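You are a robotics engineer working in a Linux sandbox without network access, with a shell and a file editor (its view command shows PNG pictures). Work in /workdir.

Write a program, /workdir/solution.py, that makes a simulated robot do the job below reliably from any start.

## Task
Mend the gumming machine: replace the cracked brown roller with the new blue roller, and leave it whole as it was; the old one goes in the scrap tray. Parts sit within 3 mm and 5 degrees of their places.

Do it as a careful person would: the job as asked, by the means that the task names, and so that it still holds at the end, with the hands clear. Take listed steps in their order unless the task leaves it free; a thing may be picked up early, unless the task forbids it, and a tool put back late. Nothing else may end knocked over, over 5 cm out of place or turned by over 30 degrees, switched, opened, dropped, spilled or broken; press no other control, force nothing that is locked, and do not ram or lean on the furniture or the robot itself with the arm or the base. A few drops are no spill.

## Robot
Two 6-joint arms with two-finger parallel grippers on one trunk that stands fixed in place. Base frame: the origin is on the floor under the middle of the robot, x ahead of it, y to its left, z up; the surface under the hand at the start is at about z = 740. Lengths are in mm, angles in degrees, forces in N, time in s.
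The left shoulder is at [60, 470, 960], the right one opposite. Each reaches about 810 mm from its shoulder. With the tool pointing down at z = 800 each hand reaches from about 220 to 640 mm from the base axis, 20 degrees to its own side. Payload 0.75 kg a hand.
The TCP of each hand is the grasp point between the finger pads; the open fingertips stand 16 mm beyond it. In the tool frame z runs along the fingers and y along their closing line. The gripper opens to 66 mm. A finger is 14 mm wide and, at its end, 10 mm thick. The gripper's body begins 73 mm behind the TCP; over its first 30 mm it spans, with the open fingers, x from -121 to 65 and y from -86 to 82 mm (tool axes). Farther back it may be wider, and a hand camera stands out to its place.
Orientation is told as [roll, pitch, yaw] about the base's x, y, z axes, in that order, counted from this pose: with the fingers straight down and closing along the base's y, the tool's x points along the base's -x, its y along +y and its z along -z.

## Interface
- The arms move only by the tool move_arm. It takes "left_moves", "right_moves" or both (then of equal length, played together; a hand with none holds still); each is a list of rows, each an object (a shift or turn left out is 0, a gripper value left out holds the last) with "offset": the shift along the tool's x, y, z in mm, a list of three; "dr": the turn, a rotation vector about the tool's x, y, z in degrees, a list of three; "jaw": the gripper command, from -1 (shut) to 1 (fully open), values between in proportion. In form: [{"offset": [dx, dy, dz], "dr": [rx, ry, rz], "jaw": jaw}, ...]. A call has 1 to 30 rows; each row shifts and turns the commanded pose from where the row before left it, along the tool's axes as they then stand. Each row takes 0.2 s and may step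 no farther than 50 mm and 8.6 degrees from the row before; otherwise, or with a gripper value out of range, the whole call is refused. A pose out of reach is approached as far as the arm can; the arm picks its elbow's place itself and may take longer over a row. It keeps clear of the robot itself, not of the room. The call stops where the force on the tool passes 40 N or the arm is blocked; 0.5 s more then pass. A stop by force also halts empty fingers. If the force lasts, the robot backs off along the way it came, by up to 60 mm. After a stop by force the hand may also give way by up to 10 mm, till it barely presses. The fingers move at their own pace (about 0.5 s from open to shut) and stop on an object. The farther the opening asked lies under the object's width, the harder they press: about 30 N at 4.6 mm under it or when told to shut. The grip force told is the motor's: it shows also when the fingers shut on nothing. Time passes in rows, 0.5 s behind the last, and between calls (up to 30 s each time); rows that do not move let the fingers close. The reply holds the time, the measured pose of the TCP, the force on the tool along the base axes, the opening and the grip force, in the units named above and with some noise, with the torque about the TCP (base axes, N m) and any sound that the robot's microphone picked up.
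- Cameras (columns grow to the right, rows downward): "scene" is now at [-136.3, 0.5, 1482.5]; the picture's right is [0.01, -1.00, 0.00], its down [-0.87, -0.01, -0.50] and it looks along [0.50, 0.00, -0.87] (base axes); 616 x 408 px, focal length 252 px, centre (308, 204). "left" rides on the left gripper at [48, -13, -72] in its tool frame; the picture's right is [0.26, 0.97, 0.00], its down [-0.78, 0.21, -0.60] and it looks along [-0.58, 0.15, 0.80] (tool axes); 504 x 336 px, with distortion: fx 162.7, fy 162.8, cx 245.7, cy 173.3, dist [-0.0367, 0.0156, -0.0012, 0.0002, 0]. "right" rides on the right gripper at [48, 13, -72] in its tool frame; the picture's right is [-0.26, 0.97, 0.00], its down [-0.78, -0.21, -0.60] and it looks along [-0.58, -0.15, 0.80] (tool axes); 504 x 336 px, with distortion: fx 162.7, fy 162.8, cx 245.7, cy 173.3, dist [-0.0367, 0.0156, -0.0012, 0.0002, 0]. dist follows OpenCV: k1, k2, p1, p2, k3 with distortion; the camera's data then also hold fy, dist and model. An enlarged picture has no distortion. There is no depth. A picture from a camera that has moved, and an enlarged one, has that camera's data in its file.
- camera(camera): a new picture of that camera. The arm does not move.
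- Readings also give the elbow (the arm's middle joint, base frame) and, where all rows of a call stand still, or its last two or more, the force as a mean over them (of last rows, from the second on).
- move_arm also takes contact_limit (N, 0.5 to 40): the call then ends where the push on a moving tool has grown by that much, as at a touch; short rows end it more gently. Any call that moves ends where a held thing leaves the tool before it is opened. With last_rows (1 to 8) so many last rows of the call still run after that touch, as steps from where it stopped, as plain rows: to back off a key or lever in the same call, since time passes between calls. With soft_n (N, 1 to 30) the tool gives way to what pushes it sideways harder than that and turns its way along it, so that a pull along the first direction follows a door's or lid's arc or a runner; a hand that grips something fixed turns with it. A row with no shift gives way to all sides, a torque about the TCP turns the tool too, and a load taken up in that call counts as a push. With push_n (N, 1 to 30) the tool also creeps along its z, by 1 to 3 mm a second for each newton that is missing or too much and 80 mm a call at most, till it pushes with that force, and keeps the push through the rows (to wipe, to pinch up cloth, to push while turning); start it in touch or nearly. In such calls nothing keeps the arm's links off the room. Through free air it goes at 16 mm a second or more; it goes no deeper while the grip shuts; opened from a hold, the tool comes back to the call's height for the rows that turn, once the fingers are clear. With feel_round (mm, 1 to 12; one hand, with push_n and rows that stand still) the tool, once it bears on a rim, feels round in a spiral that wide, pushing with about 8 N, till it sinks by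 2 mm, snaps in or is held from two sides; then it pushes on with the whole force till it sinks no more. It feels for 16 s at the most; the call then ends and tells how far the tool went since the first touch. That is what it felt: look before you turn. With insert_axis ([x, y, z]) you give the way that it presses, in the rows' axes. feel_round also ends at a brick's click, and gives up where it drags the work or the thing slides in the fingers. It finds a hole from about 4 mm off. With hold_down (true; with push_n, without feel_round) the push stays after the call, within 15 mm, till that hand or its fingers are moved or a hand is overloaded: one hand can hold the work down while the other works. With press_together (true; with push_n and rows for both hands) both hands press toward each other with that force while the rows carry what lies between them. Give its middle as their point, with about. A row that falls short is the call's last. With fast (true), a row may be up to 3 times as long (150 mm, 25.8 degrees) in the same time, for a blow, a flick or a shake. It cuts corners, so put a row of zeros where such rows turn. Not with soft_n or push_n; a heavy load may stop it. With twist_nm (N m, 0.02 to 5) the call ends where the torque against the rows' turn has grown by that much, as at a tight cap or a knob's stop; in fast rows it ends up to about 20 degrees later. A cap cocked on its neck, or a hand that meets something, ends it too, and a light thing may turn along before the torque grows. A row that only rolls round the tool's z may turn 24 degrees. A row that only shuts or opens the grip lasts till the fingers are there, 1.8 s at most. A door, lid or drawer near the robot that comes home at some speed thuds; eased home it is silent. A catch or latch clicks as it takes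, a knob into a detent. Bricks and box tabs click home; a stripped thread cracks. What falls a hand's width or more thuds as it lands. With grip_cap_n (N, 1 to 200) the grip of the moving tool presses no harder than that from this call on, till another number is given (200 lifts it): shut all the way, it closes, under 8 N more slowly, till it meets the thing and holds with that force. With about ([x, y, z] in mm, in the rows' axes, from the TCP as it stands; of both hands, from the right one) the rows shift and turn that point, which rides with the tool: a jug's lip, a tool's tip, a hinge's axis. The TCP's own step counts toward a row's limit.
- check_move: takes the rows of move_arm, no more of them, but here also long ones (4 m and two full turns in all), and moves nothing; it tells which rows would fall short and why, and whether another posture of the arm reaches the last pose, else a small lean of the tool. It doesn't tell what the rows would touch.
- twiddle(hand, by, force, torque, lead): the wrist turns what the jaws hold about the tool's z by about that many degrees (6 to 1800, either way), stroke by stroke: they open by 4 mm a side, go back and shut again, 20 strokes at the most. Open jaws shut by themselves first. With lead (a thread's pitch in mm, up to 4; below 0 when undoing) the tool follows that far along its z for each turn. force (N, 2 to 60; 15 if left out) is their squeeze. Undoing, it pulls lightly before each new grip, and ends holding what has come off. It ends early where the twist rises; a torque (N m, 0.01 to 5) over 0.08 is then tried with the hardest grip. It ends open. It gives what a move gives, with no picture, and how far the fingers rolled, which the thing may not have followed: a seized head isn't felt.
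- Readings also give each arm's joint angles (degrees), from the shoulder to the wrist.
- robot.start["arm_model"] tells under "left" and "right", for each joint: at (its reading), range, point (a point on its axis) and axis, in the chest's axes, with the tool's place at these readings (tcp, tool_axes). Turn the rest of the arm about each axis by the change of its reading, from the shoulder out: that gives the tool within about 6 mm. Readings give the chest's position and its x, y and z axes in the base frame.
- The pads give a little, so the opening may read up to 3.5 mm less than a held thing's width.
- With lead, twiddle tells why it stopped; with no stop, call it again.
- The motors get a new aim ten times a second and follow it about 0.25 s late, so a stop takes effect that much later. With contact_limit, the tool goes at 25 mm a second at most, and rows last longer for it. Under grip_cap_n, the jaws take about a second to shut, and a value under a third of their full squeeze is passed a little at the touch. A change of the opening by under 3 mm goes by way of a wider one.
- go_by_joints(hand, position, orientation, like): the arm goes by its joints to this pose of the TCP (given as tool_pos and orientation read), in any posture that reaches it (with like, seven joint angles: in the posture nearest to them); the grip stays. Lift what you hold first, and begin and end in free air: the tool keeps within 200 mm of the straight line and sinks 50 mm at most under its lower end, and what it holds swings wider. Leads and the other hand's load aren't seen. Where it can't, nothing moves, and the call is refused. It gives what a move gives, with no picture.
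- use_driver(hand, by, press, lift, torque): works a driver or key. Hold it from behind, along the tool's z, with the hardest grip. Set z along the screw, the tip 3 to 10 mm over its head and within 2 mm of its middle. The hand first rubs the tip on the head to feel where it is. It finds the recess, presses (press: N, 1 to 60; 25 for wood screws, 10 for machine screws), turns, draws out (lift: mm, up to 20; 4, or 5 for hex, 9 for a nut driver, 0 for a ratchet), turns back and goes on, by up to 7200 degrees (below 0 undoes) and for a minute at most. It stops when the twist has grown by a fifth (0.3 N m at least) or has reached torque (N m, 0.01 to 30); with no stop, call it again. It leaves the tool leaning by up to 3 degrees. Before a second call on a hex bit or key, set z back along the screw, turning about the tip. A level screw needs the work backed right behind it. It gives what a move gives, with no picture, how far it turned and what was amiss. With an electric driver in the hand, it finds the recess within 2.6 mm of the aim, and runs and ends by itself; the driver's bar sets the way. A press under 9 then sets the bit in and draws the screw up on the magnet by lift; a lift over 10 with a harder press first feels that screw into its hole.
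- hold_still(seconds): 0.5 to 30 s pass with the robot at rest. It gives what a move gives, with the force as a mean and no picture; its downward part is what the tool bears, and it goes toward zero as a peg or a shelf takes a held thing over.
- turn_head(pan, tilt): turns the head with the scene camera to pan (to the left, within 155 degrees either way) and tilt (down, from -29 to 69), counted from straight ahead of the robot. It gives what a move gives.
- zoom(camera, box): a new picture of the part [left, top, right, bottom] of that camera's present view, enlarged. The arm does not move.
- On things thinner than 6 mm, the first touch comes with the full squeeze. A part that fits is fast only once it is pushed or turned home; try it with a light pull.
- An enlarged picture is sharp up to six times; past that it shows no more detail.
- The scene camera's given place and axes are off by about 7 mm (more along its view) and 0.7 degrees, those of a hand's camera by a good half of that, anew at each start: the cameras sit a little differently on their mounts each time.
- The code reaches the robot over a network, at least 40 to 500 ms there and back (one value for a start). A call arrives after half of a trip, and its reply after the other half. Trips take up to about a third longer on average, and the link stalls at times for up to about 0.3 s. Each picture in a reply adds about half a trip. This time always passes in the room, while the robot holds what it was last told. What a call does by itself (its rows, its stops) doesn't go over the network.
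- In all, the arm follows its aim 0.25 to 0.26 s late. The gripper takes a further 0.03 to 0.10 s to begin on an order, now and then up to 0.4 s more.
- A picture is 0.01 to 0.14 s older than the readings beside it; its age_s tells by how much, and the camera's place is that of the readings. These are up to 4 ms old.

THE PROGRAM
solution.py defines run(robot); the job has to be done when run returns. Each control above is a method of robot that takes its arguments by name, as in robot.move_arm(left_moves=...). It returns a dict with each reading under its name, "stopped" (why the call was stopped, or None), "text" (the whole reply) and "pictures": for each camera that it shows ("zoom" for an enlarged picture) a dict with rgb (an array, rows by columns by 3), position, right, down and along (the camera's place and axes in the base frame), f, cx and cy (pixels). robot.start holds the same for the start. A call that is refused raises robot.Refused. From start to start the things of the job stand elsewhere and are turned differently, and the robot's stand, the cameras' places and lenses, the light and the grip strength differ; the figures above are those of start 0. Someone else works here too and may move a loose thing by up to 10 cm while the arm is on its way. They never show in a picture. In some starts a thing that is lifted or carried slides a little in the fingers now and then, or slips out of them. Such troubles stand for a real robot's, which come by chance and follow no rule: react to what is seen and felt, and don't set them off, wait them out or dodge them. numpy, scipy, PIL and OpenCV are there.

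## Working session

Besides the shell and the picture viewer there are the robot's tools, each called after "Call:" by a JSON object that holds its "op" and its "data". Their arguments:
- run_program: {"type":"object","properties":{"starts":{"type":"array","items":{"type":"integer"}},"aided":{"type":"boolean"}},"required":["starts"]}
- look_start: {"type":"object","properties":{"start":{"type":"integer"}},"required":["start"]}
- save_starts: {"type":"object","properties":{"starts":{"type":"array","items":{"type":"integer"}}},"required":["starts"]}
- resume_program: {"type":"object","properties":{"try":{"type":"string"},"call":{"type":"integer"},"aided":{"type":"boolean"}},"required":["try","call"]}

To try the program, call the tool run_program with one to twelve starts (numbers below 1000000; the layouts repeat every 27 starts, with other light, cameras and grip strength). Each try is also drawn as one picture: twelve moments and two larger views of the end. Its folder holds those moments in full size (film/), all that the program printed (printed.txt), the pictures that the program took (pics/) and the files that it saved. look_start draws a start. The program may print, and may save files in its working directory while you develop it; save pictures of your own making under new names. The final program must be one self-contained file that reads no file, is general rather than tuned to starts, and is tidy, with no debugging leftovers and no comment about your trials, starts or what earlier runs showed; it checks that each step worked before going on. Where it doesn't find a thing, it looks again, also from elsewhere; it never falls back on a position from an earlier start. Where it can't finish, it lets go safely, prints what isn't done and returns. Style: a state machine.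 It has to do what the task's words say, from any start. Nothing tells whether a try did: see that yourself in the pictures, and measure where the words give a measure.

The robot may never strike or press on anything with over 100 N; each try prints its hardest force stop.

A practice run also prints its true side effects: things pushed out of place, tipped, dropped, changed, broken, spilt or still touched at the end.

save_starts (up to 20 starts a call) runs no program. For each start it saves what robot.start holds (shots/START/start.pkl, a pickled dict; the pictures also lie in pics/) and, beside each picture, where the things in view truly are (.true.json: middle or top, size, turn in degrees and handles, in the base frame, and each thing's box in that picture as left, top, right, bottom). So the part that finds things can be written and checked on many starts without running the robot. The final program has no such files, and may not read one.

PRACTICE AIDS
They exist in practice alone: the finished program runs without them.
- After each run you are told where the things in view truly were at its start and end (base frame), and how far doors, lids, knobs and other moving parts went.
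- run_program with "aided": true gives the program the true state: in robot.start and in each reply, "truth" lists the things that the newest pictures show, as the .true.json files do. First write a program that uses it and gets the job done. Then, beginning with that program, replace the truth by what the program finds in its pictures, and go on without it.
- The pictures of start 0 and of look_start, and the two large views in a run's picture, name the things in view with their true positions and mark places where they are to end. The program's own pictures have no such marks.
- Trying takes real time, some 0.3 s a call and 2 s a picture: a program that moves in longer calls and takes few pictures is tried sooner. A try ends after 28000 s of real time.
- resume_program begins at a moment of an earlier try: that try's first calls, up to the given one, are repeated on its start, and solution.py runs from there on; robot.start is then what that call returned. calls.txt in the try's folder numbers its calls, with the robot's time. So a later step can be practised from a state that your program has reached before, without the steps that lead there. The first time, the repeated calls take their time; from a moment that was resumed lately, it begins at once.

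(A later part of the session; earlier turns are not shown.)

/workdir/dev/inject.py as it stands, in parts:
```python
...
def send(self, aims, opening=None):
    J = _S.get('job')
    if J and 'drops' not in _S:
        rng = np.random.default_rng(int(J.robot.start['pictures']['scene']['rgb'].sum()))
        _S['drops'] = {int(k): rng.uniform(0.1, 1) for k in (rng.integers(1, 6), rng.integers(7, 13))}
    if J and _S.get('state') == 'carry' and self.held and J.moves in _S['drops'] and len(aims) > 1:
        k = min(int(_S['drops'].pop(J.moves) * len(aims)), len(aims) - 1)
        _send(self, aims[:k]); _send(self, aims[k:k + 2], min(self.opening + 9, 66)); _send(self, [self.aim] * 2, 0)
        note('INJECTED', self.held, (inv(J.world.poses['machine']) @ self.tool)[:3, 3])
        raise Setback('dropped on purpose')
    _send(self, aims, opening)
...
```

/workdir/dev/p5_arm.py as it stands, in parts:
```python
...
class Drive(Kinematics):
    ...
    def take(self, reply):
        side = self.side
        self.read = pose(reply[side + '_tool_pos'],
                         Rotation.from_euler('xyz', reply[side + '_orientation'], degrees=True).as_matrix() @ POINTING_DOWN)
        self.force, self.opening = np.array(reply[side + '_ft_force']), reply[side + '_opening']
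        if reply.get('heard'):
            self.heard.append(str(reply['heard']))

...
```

```bash
cd /workdir/dev; cat > ev.sh <<'EOF'
#!/bin/sh
# ev.sh run start : moves, setbacks and the poses of parts after setbacks
python - "$@" <<'PY'
import sys,re
L=open('/workdir/runs/%03d_start%s/log.txt'%(int(sys.argv[1]),sys.argv[2])).read().split('\n')
lo=int(sys.argv[3]) if len(sys.argv)>3 else 0; name=None; show=False; out=[]
for l in L:
    l=re.sub(' +',' ',l)
    if not re.match(r'\d+ ',l) or int(l.split()[0])<lo: continue
    m=re.match(r'(\d+) move ([a-z ]+?) (left|right) cost (\S+) (take.*) \S+s$',l)
    if m: name=m[2]; out.append(('\n' if show else ' | ')+f'{m[1]} {name} {m[3][0].upper()} {m[4]}'+(' '+m[5]+'\n' if show else '')); show=False
    elif 'INJECTED' in l or 'SETBACK' in l and 'purpose' not in l: out.append('\n'+l[:95]); show=True
    elif show and name and re.match(r'\d+ pose '+name,l): out.append('\n'+l)
print(re.sub('\n+','\n',''.join(out)))
PY
EOF
chmod +x ev.sh; for s in 28 29 31 33; do echo "== $s"; ./ev.sh 20 $s; done
```

```text
== 28
 | 18 left cap L 2.3 | 56 right cap R 1.9 | 91 pipe L 3.4 | 132 steel roller L 3.3 | 184 brown roller R 4.3
224 INJECTED brown roller [ 5.9 -42.1 199.4]
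231 pose brown roller [ 8.7 -52. 96.2] -4.7 err[ 3.7 -2. -2.8 2.2]
231 brown roller R 7.7 take [ 5.7 -58.8 110.9 102.9 17.2 -0. ] put [ -4.4 -253.3 27.9 -12.3 42.7 -8.5]
 | 282 blue roller L 7.7 | 360 steel roller L 2.2 | 434 pipe L 1.9
453 SETBACK stopped in row 9 (left hand): the held thing left the tool; the commanded pose is n
461 pose pipe [-167.5 16.2 8.7] 6.4 err[-0.5 0.2 -0.3 0.3]
461 pipe L 2.3 take [-168.6 26.3 18.9 -83.6 0.9 -8. ] put [ 0. 10.1 123.2 -89.9 -0. -8. ]
 | 548 left cap L 0.7 | 613 right cap R 0.2
633 INJECTED right cap [ 1.4 -188. 193.4]
641 pose right cap [ 0.2 -171.7 12. ] -16.9 err[ 0.2 -0.7 0. -4. ] tilt 90/90
641 SETBACK no way is free to go on with the right cap
645 pose right cap [ 0.1 -171.8 12. ] -16.9 err[ 0.1 -0.8 0. -4. ] tilt 90/90
645 SETBACK no way is free to go on with the right cap
649 pose right cap [ 0. -171.7 12. ] -16.8 err[ 0. -0.7 0. -3.9] tilt 90/90
649 SETBACK no way is free to go on with the right cap
653 pose right cap [ -0. -171.7 12. ] -16.8 err[-0. -0.7 0. -3.9] tilt 90/90
653 SETBACK no way is free to go on with the right cap
== 29
 | 18 left cap L 2.7 | 60 right cap R 1.3 | 97 pipe R 2.9
121 INJECTED pipe [-43.3 10.1 189.3]
128 pose pipe [ -2. -0.7 114.2] 0.3 err[-2. -0.7 1.2 0.2] tilt 6/71
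128 pipe R 3.6 take [ -0.8 -12. 124.9 90.3 -5.8 16.2] put [-120. 18.7 19.8 90. 0. 16. ]
 | 165 steel roller L 13.5 | 218 brown roller R 2.4 | 279 blue roller L 3.7 | 354 steel roller L 7.5
373 INJECTED steel roller [ 5.5 137.4 200.8]
381 pose steel roller [ 58.2 254.6 35.2] -2.8 err[-4.8 -1.4 5.2 -3. ]
381 steel roller L 7.8 take [ 58.8 266.2 41.8 87.2 1.2 23. ] put [ -1.4 -11.6 85.4 -89.9 11. -23. ]
 | 451 pipe R 1.8
470 SETBACK stopped in row 9 (right hand): the held thing left the tool; the commanded pose is 
478 pose pipe [-138.7 38.8 8.8] -12.0 err[-0.7 -0.2 -0.2 -0.1] tilt 0/177
478 pipe R 2.1 take [-140.8 28.8 19. 78. 1.7 7.8] put [ 0. -10.1 123.2 90.1 -0. 8. ]
 | 486 pipe R 2.2 | 633 left cap L 0.7 | 693 right cap R 0.3
== 31
 | 18 left cap L 2.6 | 56 right cap R 1.7 | 91 pipe R 4.8
117 INJECTED pipe [ -66.1 -162. 192.9]
124 pose pipe [ -77.6 -128.8 8.7] 8.7 err[-0.6 0.2 -0.3 -0.3]
124 steel roller L 6.8 take [ -2.6 -0.7 84.8 -90. 23. -16. ] put [ 43.3 342.3 31.8 -74.9 4.1 -15.4]
 | 180 brown roller R 1.7 | 246 blue roller L 7.1 | 287 blue roller L 3.8 | 361 steel roller L 8.0 | 424 pipe R 3.6 | 478 left cap L 0.6 | 552 right cap R 0.3
== 33
 | 18 left cap L 2.7 | 57 right cap R 1.6 | 95 pipe R 7.7 | 121 pipe R 7.9
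124 INJECTED pipe [-150.5 -47. 192.1]
132 pose pipe [-159.3 -93.1 8.9] -10.3 err[-0.3 -0.1 -0.1 -0.4]
132 steel roller L 4.6 take [ -2.3 -1.9 84.2 -90. 23.8 -8. ] put [-28.8 302.2 31.2 -83.1 1. -7.9]
 | 188 brown roller R 3.6 | 248 blue roller L 9.6 | 288 blue roller L 2.3
310 INJECTED blue roller [ 35. 193.9 197.3]
317 pose blue roller [ 48.6 255.2 34.1] 3.2 err[-4.4 -1.8 4.1 -1.9]
317 blue roller L 3.6 take [ 49.9 231.8 37.3 -86.8 1.7 -33.8] put [ -0. -23.6 47.6 -90. -0. -30. ]
 | 388 steel roller L 5.2 | 457 pipe L 2.6 | 564 left cap L 1.3 | 602 right cap R 0.1
```

```bash
cd /workdir/dev; for s in 36 39 42 43; do echo "== $s"; ./ev.sh 20 $s; done
```

```text
== 36
 | 18 left cap L 1.2 | 59 right cap R 1.9 | 99 pipe R 5.6 | 137 steel roller R 9.9 | 184 brown roller R 1.8
221 INJECTED brown roller [ 54.5 -203.6 197.7]
228 pose brown roller [ 25.6 -133. 33. ] -85.3 err[-0.4 -2. -3. 0.3]
228 brown roller R 12.0 take [ 64.1 -131.3 31.3 -177.6 -19.4 10.4] put [ 26.6 -235.2 27.7 -16.2 7.7 -2.3]
 | 270 blue roller L 10.0 | 354 steel roller R 9.8
401 SETBACK stopped in row 8 (right hand): the held thing left the tool; the commanded pose is 
409 pose steel roller [-95.9 -0.6 14.7] -0.8 err[ 0.1 -0.6 -0.3 -0.1]
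409 steel roller R 2.5 take [-95.8 1.3 20.3 89.2 0.2 8. ] put [ 0. 1.9 84.7 90.4 0. 8. ]
 | 470 pipe R 2.9 | 530 left cap L 0.3
550 INJECTED left cap [-33.4 125. 189.5]
582 SETBACK not found: left cap
614 SETBACK not found: left cap
645 SETBACK not found: left cap
676 SETBACK not found: left cap
== 39
 | 18 left cap L 2.4 | 55 right cap R 1.7 | 91 pipe R 5.7 | 117 pipe R 7.6 | 135 steel roller R 9.4
165 INJECTED steel roller [-110.1 2.7 199.2]
172 pose steel roller [-83. 0.4 14.9] -0.1 err[ 0. 0.4 -0.1 0.2]
172 brown roller R 2.1 take [ 0. 1.9 51.7 89.7 -0. 8. ] put [ -22.6 -226.9 27.7 -9.8 7.9 -1.3]
 | 233 blue roller L 16.5 | 275 blue roller L 3.6 | 354 steel roller R 3.4 | 358 steel roller R 4.2 | 426 pipe R 2.1 | 488 left cap L 0.6
507 INJECTED left cap [ -1.1 103.4 190.1]
515 pose left cap [-25.3 153.4 12. ] -6.8 err[-0.3 0.4 0. 0.4]
515 left cap L 1.2 take [-25. 155.8 30.9 -96.8 -3.9 -36.7] put [ -0. 107.4 152.9 -90.3 -0. -37. ]
 | 560 right cap R 0.3
== 42
 | 18 left cap R 1.4 | 57 right cap R 1.0 | 94 pipe R 6.2 | 130 steel roller R 22.9
155 INJECTED steel roller [-150.2 258.2 196.5]
162 pose steel roller [-40.8 -14.8 45.1] -1.7 err[ 262.2 -351.8 770.1 -23.8]
162 steel roller R 14.8 take [-40.8 -16.5 50.8 -91.7 -0.3 -10.2] put [-170. 196.9 20.7 90. 0. 8. ]
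 | 166 steel roller R 14.8
176 SETBACK stopped in row 3 (right hand): the force on the tool passed its limit at 40 N (the 
183 pose steel roller [-21.7 -15.4 44.1] -1.0 err[ 281.3 -352.4 769.1 -23.2]
183 steel roller R 16.2 take [-21.5 -5.1 49.6 -91. -0.2 -9.4] put [-170. 199.9 20.7 90. 0. 8. ]
201 SETBACK the steel roller isn't between the fingers
208 pose steel roller [-18.8 -15.6 43.3] -0.1 err[ 284.2 -352.6 768.3 -22.2]
208 steel roller R 16.6 take [-18.7 -5.5 48.9 -90.1 -0.1 -8.2] put [-170. 199.9 20.7 90. 0. 8. ]
225 SETBACK the steel roller isn't between the fingers
232 pose steel roller [-19.3 -15.6 43.3] 1.2 err[ 283.7 -352.6 768.3 -21. ]
232 steel roller R 16.5 take [-19.5 -5.5 49. -88.8 0.1 -8. ] put [-170. 199.9 20.7 90. 0. 8. ]
249 SETBACK the steel roller isn't between the fingers
256 pose steel roller [-20.2 -15.8 43.4] 0.8 err[ 282.8 -352.8 768.4 -21.3]
256 steel roller R 16.6 take [-20.4 -5.7 49. -89.2 0. -8.2] put [-170. 199.9 20.7 90. 0. 8. ]
273 SETBACK the steel roller isn't between the fingers
280 pose steel roller [-16.6 -6. 43.2] -1.9 err[ 286.4 -343. 768.2 -24.1]
280 steel roller R 16.6 take [-16.2 4.2 48.9 -91.9 -0.3 -8.2] put [-170. 199.9 20.7 90. 0. 8. ]
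298 SETBACK the steel roller isn't between the fingers
== 43
 | 18 left cap L 2.1
40 INJECTED left cap [ 25.3 166.8 186.1]
55 right cap R 1.8 take [ 0. -100.9 151.3 89.9 -0. -8. ] put [-118. -131.5 29.3 60. -4. -6.9]
 | 116 pipe R 3.8 | 160 steel roller R 9.9 | 214 brown roller R 2.5 | 271 blue roller L 7.4 | 354 steel roller R 5.9 | 412 pipe R 1.7
432 INJECTED pipe [-73.9 73. 191.3]
440 pose pipe [-94.7 109.5 8.6] -7.0 err[ 0.3 -0.5 -0.4 0.1]
440 pipe L 5.7 take [-89.5 152.6 18.9 -97. -4.8 -43.6] put [ 0. 43.4 123.4 -90.1 -0. -44. ]
 | 524 left cap R 6.9 | 564 right cap L 15.2 | 603 right cap R 5.5
730 SETBACK the right cap doesn't go in
738 pose right cap [-121.9 -265.9 189.6] -1.1 err[ 0.1 0.1 -0.4 0. ] tilt 2/3
738 right cap R 14.3 take [-122.4 -280.2 196.7 -91.5 3.1 46.2] put [-126.2 3.6 26.3 -29.4 37.3 -19.6]
 | 756 right cap R 5.4
851 SETBACK the right cap doesn't go in
860 pose right cap [-118.8 -270.2 187.8] -0.3 err[-1.8 1.8 -0.2 -0.2] tilt 1/2
860 right cap R 14.4 take [-118.9 -283.5 194.2 -90.1 0.8 47.7] put [-115.7 -11.6 25.2 -30.1 36.6 -20.3]
 | 879 right cap R 5.4
983 SETBACK the right cap doesn't go in
992 pose right cap [-119.1 -265.5 185.3] -0.5 err[-1.1 0.5 -0.7 -0.4] tilt 1/1
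992 right cap R 14.3 take [-119.3 -279.4 192.2 -90.8 1.2 45. ] put [-125.8 3.4 26.1 -29.7 37.3 -19.8]
 | 1012 right cap R 5.4
1143 SETBACK the right cap doesn't go in
1152 pose right cap [-120.2 -265.8 187.5] -0.0 err[-1.2 0.2 -0.5 0.1] tilt 1/1
1152 right cap R 14.3 take [-120.3 -279.6 195.2 -90.2 1.2 45.8] put [-126.6 3.8 25.8 -29.3 37.3 -19.7]
 | 1171 right cap R 5.4
1272 SETBACK the right cap doesn't go in
```

```bash
cd /workdir/dev; awk '$1>=160 && $1<=166' ../runs/020_start42/log.txt | grep "steel roller sc" | sort -k7,7r | cut -c1-130 | head -8; awk '$1>=486 && $1<=500' ../runs/020_start29/log.txt | grep "fit" | cut -c1-100 | head -4; awk '$1>=44 && $1<=56' ../runs/020_start43/log.txt | grep "pose.*cap" | cut -c1-150;  awk '$1>=524 && $1<=612' ../runs/020_start43/log.txt | grep -E "pose.*cap| move" | cut -c1-170;
```

```text
166   fit [78] steel roller sc 0.72 ste0.71/39 mac0.79/56 bro0.65/21 x [ 0.1  0.2 -0.   0.3 -0.2 -0.3  7.7  0.2  0.1  0.7  1.4] er
162   fit [67] steel roller sc 0.68 ste0.69/101 x [ 1.1  2.7  4.8 -0.3 -0.1] err[ 275.6 -347.3  751.8  -22.2] 0.3s
162   fit [61] steel roller sc 0.64 ste0.66/61 x [4.  7.1 0.6 0.9 0.7] err[ 278.6 -342.9  747.6  -21.4] 0.3s
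162   fit [70] steel roller sc 0.63 ste0.64/117 x [ 6.1 -6.7 -3.1 -0.3 -0.1] err[ 245.2 -345.7  791.9  -22.3] 0.3s
162   fit [73] steel roller sc 0.59 ste0.60/114 x [ 0.8 -1.6  0.  -0.  -0.1] err[ 262.2 -351.8  770.1  -23.8] 0.3s
162   fit [66] steel roller sc 0.40 ste0.40/137 x [  6.8 -20.2  -1.8  -1.4  -1.3] err[ 237.4 -358.5  803.5  -49. ] 0.3s
162   fit [62] steel roller sc 0.36 ste0.37/98 x [ 7.8  2.1  2.4 -5.7  6.8] err[ 246.  -335.1  798.2   10.7] 0.3s
162   fit [71] steel roller sc 0.32 ste0.33/116 x [  0.4 -31.2  -2.5   4.2  -9.7] err[ 232.4 -368.8  802.   -45.4] 0.3s
486   fit [287] pipe sc 0.76 pip0.66/87 mac0.79/47 blu0.13/4 res0.84/157 x [-0.7 -0.   0.2 -0.4  0.1
488   fit [288] machine sc 0.85 mac0.66/79 blu0.88/25 ste0.94/49 res0.92/140 x [ 0.1  0.6 -0.1 -0.3 
490   fit [289] pipe sc 0.81 pip0.62/79 mac0.92/86 blu0.82/15 ste0.00/7 res0.88/160 x [-0.4  0.5  0.
492   fit [290] pipe sc 0.73 pip0.58/86 mac0.88/73 blu0.70/5 res0.74/160 x [-0.1  0.5  0.1 -0.2  0.1
47   pose right cap [   0. -105.  134.] -0.1 err[0. 0. 0. 0.]
524   pose left cap [-118.6 -136.    12. ] -29.4 err[-0.6 -0.   0.  -0.3]
524   pose right cap [-118.8 -136.3   12. ] -29.8 err[-0.8 -0.3  0.  -0.7]
524  move left cap right cost 6.9 take [-119.8 -135.3   31.1  -29.4   25.9  -14.2] put [ -1.4 105.  153.1  -0.1  30.   -0. ] 1.2s
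564   pose left cap [  0. 105. 134.] -0.1 err[0. 0. 0. 0.]
564   pose right cap [ 17.1 218.3  12. ] 151.3 err[-0.9 -0.7  0.  -3.6] tilt 90/90
564  move right cap left cost 15.2 take [  19.1  222.2   27.1 -118.7  -10.8  -20.1] put [-122.2   18.8   27.1  -60.    11.3  -19.8] 1.4s
603   pose left cap [  0. 105. 134.] -0.1 err[0. 0. 0. 0.]
603   pose right cap [-117.3   13.7   12. ] 30.1 err[-0.3 -0.3  0.  -0.8] tilt 90/90
603  move right cap right cost 5.5 take [-121.1   20.1   26.4  -59.9   20.5  -36.9] put [   0.  -119.4  141.4  -90.1   -0.    46. ] 0.9s
```

```bash
cd /workdir/dev; ls; wc -l p*.py; cat mk.sh
```

```text
a12.py
a13.py
a14.py
a15.py
a16.py
a17.py
a18.py
a19.py
a20.py
a21.py
a22.py
a23.py
a24.py
a25.py
a26.py
a27.py
a28.py
a29.py
a30.py
a31.py
a32.py
a33.py
a34.py
a35.py
a36.py
a37.py
a38.py
a39.py
a40.py
a41.py
a42.py
a43.py
an11.py
an7.py
armdata.py
base.py
bundle.py
devlog.py
ed.py
ev.sh
exp10.py
exp8.py
fit0.py
fit_finger.py
fs.py
guards.py
inject.py
kin.py
lg.sh
maps.py
mk.sh
models0.py
off.py
off2.py
off3.py
off4.py
old
p1_geometry.py
p2_shapes.py
p3_models.py
p4_vision.py
p5_arm.py
p6_hand.py
p7_world.py
p8_plan.py
p9_job.py
sheet.py
stop_choose.py
top.py
util.py
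    75 p1_geometry.py
   116 p2_shapes.py
   127 p3_models.py
   274 p4_vision.py
   164 p5_arm.py
   154 p6_hand.py
   433 p7_world.py
   217 p8_plan.py
   326 p9_job.py
  1886 total
#!/bin/sh
cd /workdir/dev; cat p1_geometry.py p2_shapes.py p3_models.py p4_vision.py p5_arm.py p6_hand.py p7_world.py p8_plan.py p9_job.py "$@" > ../solution.py; cd /tmp; python -c "exec(open('/workdir/solution.py').read())"
```

```bash
cd /workdir/dev; cat p9_job.py
```

```text
# ---------------------------------------------------------------- the job

MOST_MOVES, MOST_SETBACKS = 50, 20


class Job:
    """A state machine: each state is a method that does one step, checks it and returns the next state."""

    def __init__(self, robot):
        self.robot = robot
        self.hands = {side: Hand(robot, side) for side in ('left', 'right')}
        self.world = World(robot, self.hands)
        self.move, self.booked, self.regrip = None, {}, False
        self.put_in, self.doubted, self.unchecked = set(), set(), None
        self.moves = self.setbacks = self.tries = 0

    def run(self):
        state = self.prepare
        while state:
            try:
                state = state()
            except (Setback, self.robot.Refused) as trouble:
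                print(f'{state.__name__}: {trouble}')
                self.setbacks += 1
                state = None if state == self.give_up else self.recover if self.setbacks < MOST_SETBACKS else self.give_up

    # ------------------------------------------------------------ helpers

    def travel(self, hand, goal, pace=35, opening=None):
        """Goes up, and then across to a pose or to over it."""
        above = cruising(hand.tool)
        hand.go(above, *hand.swing(above, cruising(goal)), pace=pace, opening=opening)

    def withdraw(self, hand):
        """Takes a hand out of the scene camera's way. A loaded one stays over the bench."""
        home = pose((240, -hand.sign * 470, 1060), POINTING_DOWN)
        if hand.held:
            yaws = np.arange(-180, 180, 15)
            spot = apply(self.world.poses['machine'], (-120, -hand.sign * 280, CRUISE - BENCH))
            homes = np.array([pose(spot, turn(Z * yaw) @ hand.tool[:3, :3]) for yaw in yaws])
            home = homes[np.argmin(hand.strain(homes) + 0.005 * np.abs(yaws))]
        if np.linalg.norm(hand.tool[:3, 3] - home[:3, 3]) > 40:
            self.travel(hand, home, 28 if hand.held else 45)

    def check_hold(self):
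        if not self.move.hand.holds(self.move.name, self.move.grip):
            raise Setback(f"the {self.move.name} isn't between the fingers")

    def above_place(self, height):
        return shifted(self.move.place @ inv(self.move.hand.grip), Z * height)

    def seating(self):
        return bool(np.linalg.norm(self.move.place[:3, 3] - self.world.seat(self.move.name)[:3, 3]) < 1)

    def entry_height(self):
        """How far over its seat a part hangs just clear of the posts."""
        part = PARTS[self.move.name]
        return POST_TOP + 3 + {'roller': 8, 'pipe': 9, 'cap': 12}[part.kind] - part.seat[2, 3]

    def look_at_load(self, *others):
        self.check_hold()
        return self.world.look(self.move.hand, (self.move.name, *others), self.seating())

    def disturbed(self):
        """Whether one of the loose things seems to have been moved. Each may raise that doubt once in a move."""
        world = self.world
        wide = world.snap('scene', WORK_AREA, 1)
        moved = {name for name in world.loose() if name in world.poses and name not in (*self.doubted, self.move.name)
                 and not (name == 'brown roller' and world.done(name)) and not world.stayed(name, wide)}
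        self.doubted |= moved
        return bool(moved)

    def missing(self):
        return [name for name in ('tray', *PARTS) if name not in self.world.poses]

    # ------------------------------------------------------------ states that find things

    def prepare(self):
        for hand in self.hands.values():
            self.withdraw(hand)
        for pan, tilt in ((0, 50), (-12, 44), (12, 56)):
            self.world.turn_head(pan, tilt)
            if 'machine' in self.world.poses or self.world.find_machine():
                return self.calibrate
        print("The gumming machine isn't to be seen.")
        return self.give_up

    def calibrate(self):
        """Each hand's camera looks at its own fingers, for its place on the hand, and at the machine, for the arm's errors."""
        world = self.world
        for hand in self.hands.values():
            for aside, height in ((190, 250), (150, 230), (230, 220)):
                if not hand.calibrated:
                    goal = world.poses['machine'] @ pose((-40, -hand.sign * aside, height), turn(Z * 90 * hand.sign) @ POINTING_DOWN)
                    self.travel(hand, hand.within_reach(goal, 570), opening=66)
                    hand.calibrated = world.find_mount(hand) and world.look(hand).get('machine', 0) > 0.38
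            self.withdraw(hand)
            if not hand.calibrated:
                raise Setback(f"the {hand.side} camera doesn't make out its fingers and the machine")
        return self.survey

    def survey(self):
        """With the hands out of the way: are the things where they were left? If not, where?"""
        world = self.world
        for hand in self.hands.values():
            self.withdraw(hand)
        seated = [name for name in PARTS if name in self.put_in and world.in_machine(name)]
        if seated and not world.holder():
            close = world.snap('scene', world.corners('machine'))
            for name in seated:
                if name == self.unchecked and not world.inspect(name, close):
                    del world.poses[name]
                elif kind_of(name) == 'roller':
                    world.end_play(name, close)
        wide = world.snap('scene', WORK_AREA, 1)
        for name in world.loose():
            scrapped = name == 'brown roller' and name != self.unchecked and world.done(name)
            if not scrapped and not (world.holder() and name in world.poses and world.stayed(name, wide)):
                world.relocate(name, wide, name == self.unchecked)
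        self.unchecked = None
        if not world.holder():
            world.map_bench(wide)
        return self.search if self.missing() else self.choose

    def search(self):
        """Looks for what is missing from other places, with the hands' cameras."""
        world = self.world
        for ahead, aside in ((-60, 130), (-60, 300), (60, 200), (-170, 200)):
            for hand in self.hands.values():
                goal = world.poses['machine'] @ pose((ahead, -hand.sign * aside, 240), turn(Z * 60 * hand.sign) @ POINTING_DOWN)
                if self.missing() and not hand.held:
                    self.travel(hand, hand.within_reach(goal, 570))
                    wide = world.snap(hand.side, CELLS[::30, ::30].reshape(-1, 3))
                    for name in self.missing():
                        world.find(name, wide)
                    self.withdraw(hand)
        if self.missing():
            raise Setback('not found: ' + ', '.join(self.missing()))
        return self.choose

    # ------------------------------------------------------------ states that move a part

    def choose(self):
        """The next part that isn't where it belongs goes there, once those that lie over it are laid aside."""
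        world = self.world
        task, holder = world.next_part(), world.holder()
        if task is None:
            print('The machine is whole again with the blue roller in it, and the brown one is in the scrap tray.')
            return None
        self.moves += 1
        if self.moves > MOST_MOVES:
            return self.give_up
        over = [other for other in PARTS if world.covers(other, task)]
        name = holder.held if holder else max(over, key=lambda other: round(world.poses[other][2, 3] / 10), default=task)
        self.regrip |= not holder and world.tumbled(name)
        self.move = plan(world, name, name == task and not over and not self.regrip, self.booked)
        if self.move is None:
            raise Setback(f'no way is free to go on with the {name}')
        return self.carry if holder else self.reach

    def reach(self):
        """Brings the open hand over the part, looking on the way."""
        name, hand, world = self.move.name, self.move.hand, self.world
        hold, planned = self.move.taken @ self.move.grip, world.poses[name]
        for other in self.hands.values():
            if other is not hand:
                self.withdraw(other)
        self.travel(hand, backed_off(planned @ hold, 70), opening=max(self.move.opening, LOOKING_WIDTH))
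        if hand.tool[2, 3] > (planned @ hold)[2, 3] + 100:
            world.look(hand)
        seated = world.seated(name)
        for distance in (70, 30, 28):
            hand.go_exactly(backed_off(world.poses[name] @ hold, distance), 3, 2)
            before = inv(hand.tool) @ world.poses[name]
            if world.look(hand, () if seated else (name,)).get(name, 0) < 0.3:
                del world.poses[name]
                raise Setback(f"the {name} isn't where it was")
            if np.linalg.norm(gap(planned, world.poses[name]) * LEVER) > 8:
                return self.choose
            if distance < 50 and np.linalg.norm(unstep(inv(before) @ inv(hand.tool) @ world.poses[name]) * LEVER) < 2.5:
                break
        return self.survey if not seated and self.disturbed() else self.grasp

    def grasp(self):
        name, hand = self.move.name, self.move.hand
        tool = self.world.poses[name] @ self.move.taken @ self.move.grip
        hand.send([hand.aim], self.move.opening)
        hand.go(backed_off(tool, 5), pace=10)
        hand.settle(hand.as_read(backed_off(tool, 5)), 1.5, 3)
        hand.creep(tool, 3, 5)
        hand.send([hand.aim] * 2, 0)
        self.check_hold()
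        found, planned = inv(hand.tool) @ self.world.poses[name], inv(self.move.grip)
        hand.load(name, pose(found[:3, 3] * (1, 0, 1) + planned[:3, 3] * Y, planned[:3, :3]))
        return self.lift

    def lift(self):
        name, hand, world = self.move.name, self.move.hand, self.world
        world.now()
        height = 12
        if world.in_machine(name):
            height = max(world.seat(name)[2, 3] + self.entry_height() - world.poses[name][2, 3], 0) + 3
        if not hand.draw_up(shifted(hand.tool, Z * height)):
            raise Setback(f"the {name} doesn't come free")
        hand.go(cruising(shifted(hand.tool, Z * 10)), pace=20)
        self.check_hold()
        return self.carry

    def carry(self):
        """Brings the part over its place, and looks how it sits in the hand and whether the place is as it was."""
        name, hand, world = self.move.name, self.move.hand, self.world
        above, grip = self.above_place(self.entry_height() + 25 if self.seating() else 55), hand.grip
        self.travel(hand, above, 28)
        hand.go(above, pace=28)
        under = {other: world.poses[other] for other in ('tray', 'rest') if world.lies_on(self.move.place, other)}
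        support = self.look_at_load(*under)
        for other, before in under.items():
            if support.get(other, 0) < 0.3 and other not in self.doubted:
                self.doubted.add(other)
                return self.survey
            self.move = self.move._replace(place=world.poses[other] @ inv(before) @ self.move.place)
        if np.linalg.norm(gap(grip, hand.grip) * LEVER) > 12 or not self.seating() and self.disturbed():
            return self.survey
        self.tries = 0
        return self.align if self.seating() else self.lay

    def lay(self):
        """Sets the part down by feel. A place where it meets something too early counts as taken."""
        name, hand = self.move.name, self.move.hand
        hand.go(self.above_place(20), pace=12)
        hand.settle(hand.as_read(self.above_place(20)), 2, 3)
        if hand.creep(self.above_place(6), 4) and hand.creep(self.above_place(-15), PARTS[name].weight + 1.5, 3):
            raise Setback(f'nothing bears the {name}')
        if hand.tool[2, 3] > self.above_place(8)[2, 3]:
            self.world.avoid(self.move.place)
            raise Setback(f'something is in the way of the {name}')
        return self.release

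    def align(self):
        """Hangs the part just over the slots."""
        name, hand = self.move.name, self.move.hand
        ends = np.outer(BOTH, Y) * (10 if kind_of(name) == 'cap' else 105)
        allowed = {'roller': (2.2, 1.2, 3), 'pipe': (1.1, 1, 2.5), 'cap': (1, 1.4, 2.5)}[kind_of(name)]
        for _ in range(5):
            hand.go_exactly(self.above_place(self.entry_height()), 0.9, 6)
            self.look_at_load()
            misses = apply(inv(shifted(self.move.place, Z * self.entry_height())) @ self.world.poses[name], ends) - ends
            if np.all(np.abs(misses) < allowed):
                break
        return self.insert

    def insert(self):
        """Lowers a rod till it bears, or presses a cap till it clicks. What catches on the way is lifted for another try."""
        name, hand = self.move.name, self.move.hand
        part, entry = PARTS[name], self.entry_height()
        hand.heard.clear()
        if part.kind == 'cap':
            aside = Y * (0, 1.5, -1.5)[self.tries % 3]
            if hand.creep(shifted(self.above_place(entry - 6.5), aside), 2.5, 3):
                hand.creep(shifted(self.above_place(-12), aside), 14, 3, 'snap')
            home = hand.has_heard('snap')
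        else:
            home = hand.creep(self.above_place(entry - 8), part.weight + 2.5, 3) and hand.creep(self.above_place(7), part.weight + 6)
            if home:
                hand.settle(hand.as_read(self.above_place(7)), 0.9, 4)
                home = not hand.creep(self.above_place(-8), part.weight + 3, 3)
        self.check_hold()
        if home or not hand.draw_up(self.above_place(entry + 3)):
            return self.release
        self.tries += 1
        if self.tries > 2:
            self.regrip = True
            raise Setback(f"the {name} doesn't go in")
        self.look_at_load()
        return self.align

    def release(self):
        name, hand, world = self.move.name, self.move.hand, self.world
        world.now()
        free = (0, kind_of(name) != 'cap', 0, 0, 0, 0) if self.seating() else (1, 1, 0, 0, 0, 1)
        left = bridged(self.move.place, gap(self.move.place, world.poses[name]) * free)
        hand.let_go(self.move.opening)
        world.poses[name] = rod_pose(left[:3, 3], left[:3, 1]) if kind_of(name) == 'roller' else left
        self.put_in = self.put_in | {name} if self.seating() else self.put_in - {name}
        self.doubted, self.regrip, self.unchecked = set(), False, name
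        hand.go(backed_off(hand.tool, 35), pace=10)
        return self.survey

    # ------------------------------------------------------------ states after a setback

    def recover(self):
        """Gets the hands free and up, and forgets the place of a part that has left the fingers."""
        for hand in self.hands.values():
            hand.relax()
            if hand.held and not hand.holds(hand.held, inv(hand.grip)):
                del self.world.poses[hand.held]
                hand.load(None, None)
            if hand.held and not hand.draw_up(cruising(hand.tool)):
                self.world.now()
                hand.let_go(self.move.opening)
            if not hand.held and self.move and hand is self.move.hand:
                hand.relax(self.move.opening)
                hand.go(backed_off(hand.tool, 35), pace=10)
        return self.survey if all(hand.calibrated for hand in self.hands.values()) else self.prepare

    def give_up(self):
        """Sets down what is held, and takes the hands away."""
        print('Not done: ' + ', '.join(f'the {name}' for name in PARTS if not self.world.done(name)))
        hand = self.world.holder()
        if hand:
            self.move = plan(self.world, hand.held, False, {})
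            if self.move:
                self.travel(hand, self.above_place(55), 28)
                hand.go(self.above_place(30), pace=20)
            hand.creep(shifted(hand.tool, Z * (BENCH - hand.tool[2, 3])), PARTS[hand.held].weight + 2, 4)
            hand.let_go(PARTS[hand.held].width + 12)
            hand.go(backed_off(hand.tool, 35), pace=10)
        for hand in self.hands.values():
            self.withdraw(hand)
        return None


def run(robot):
    Job(robot).run()
```

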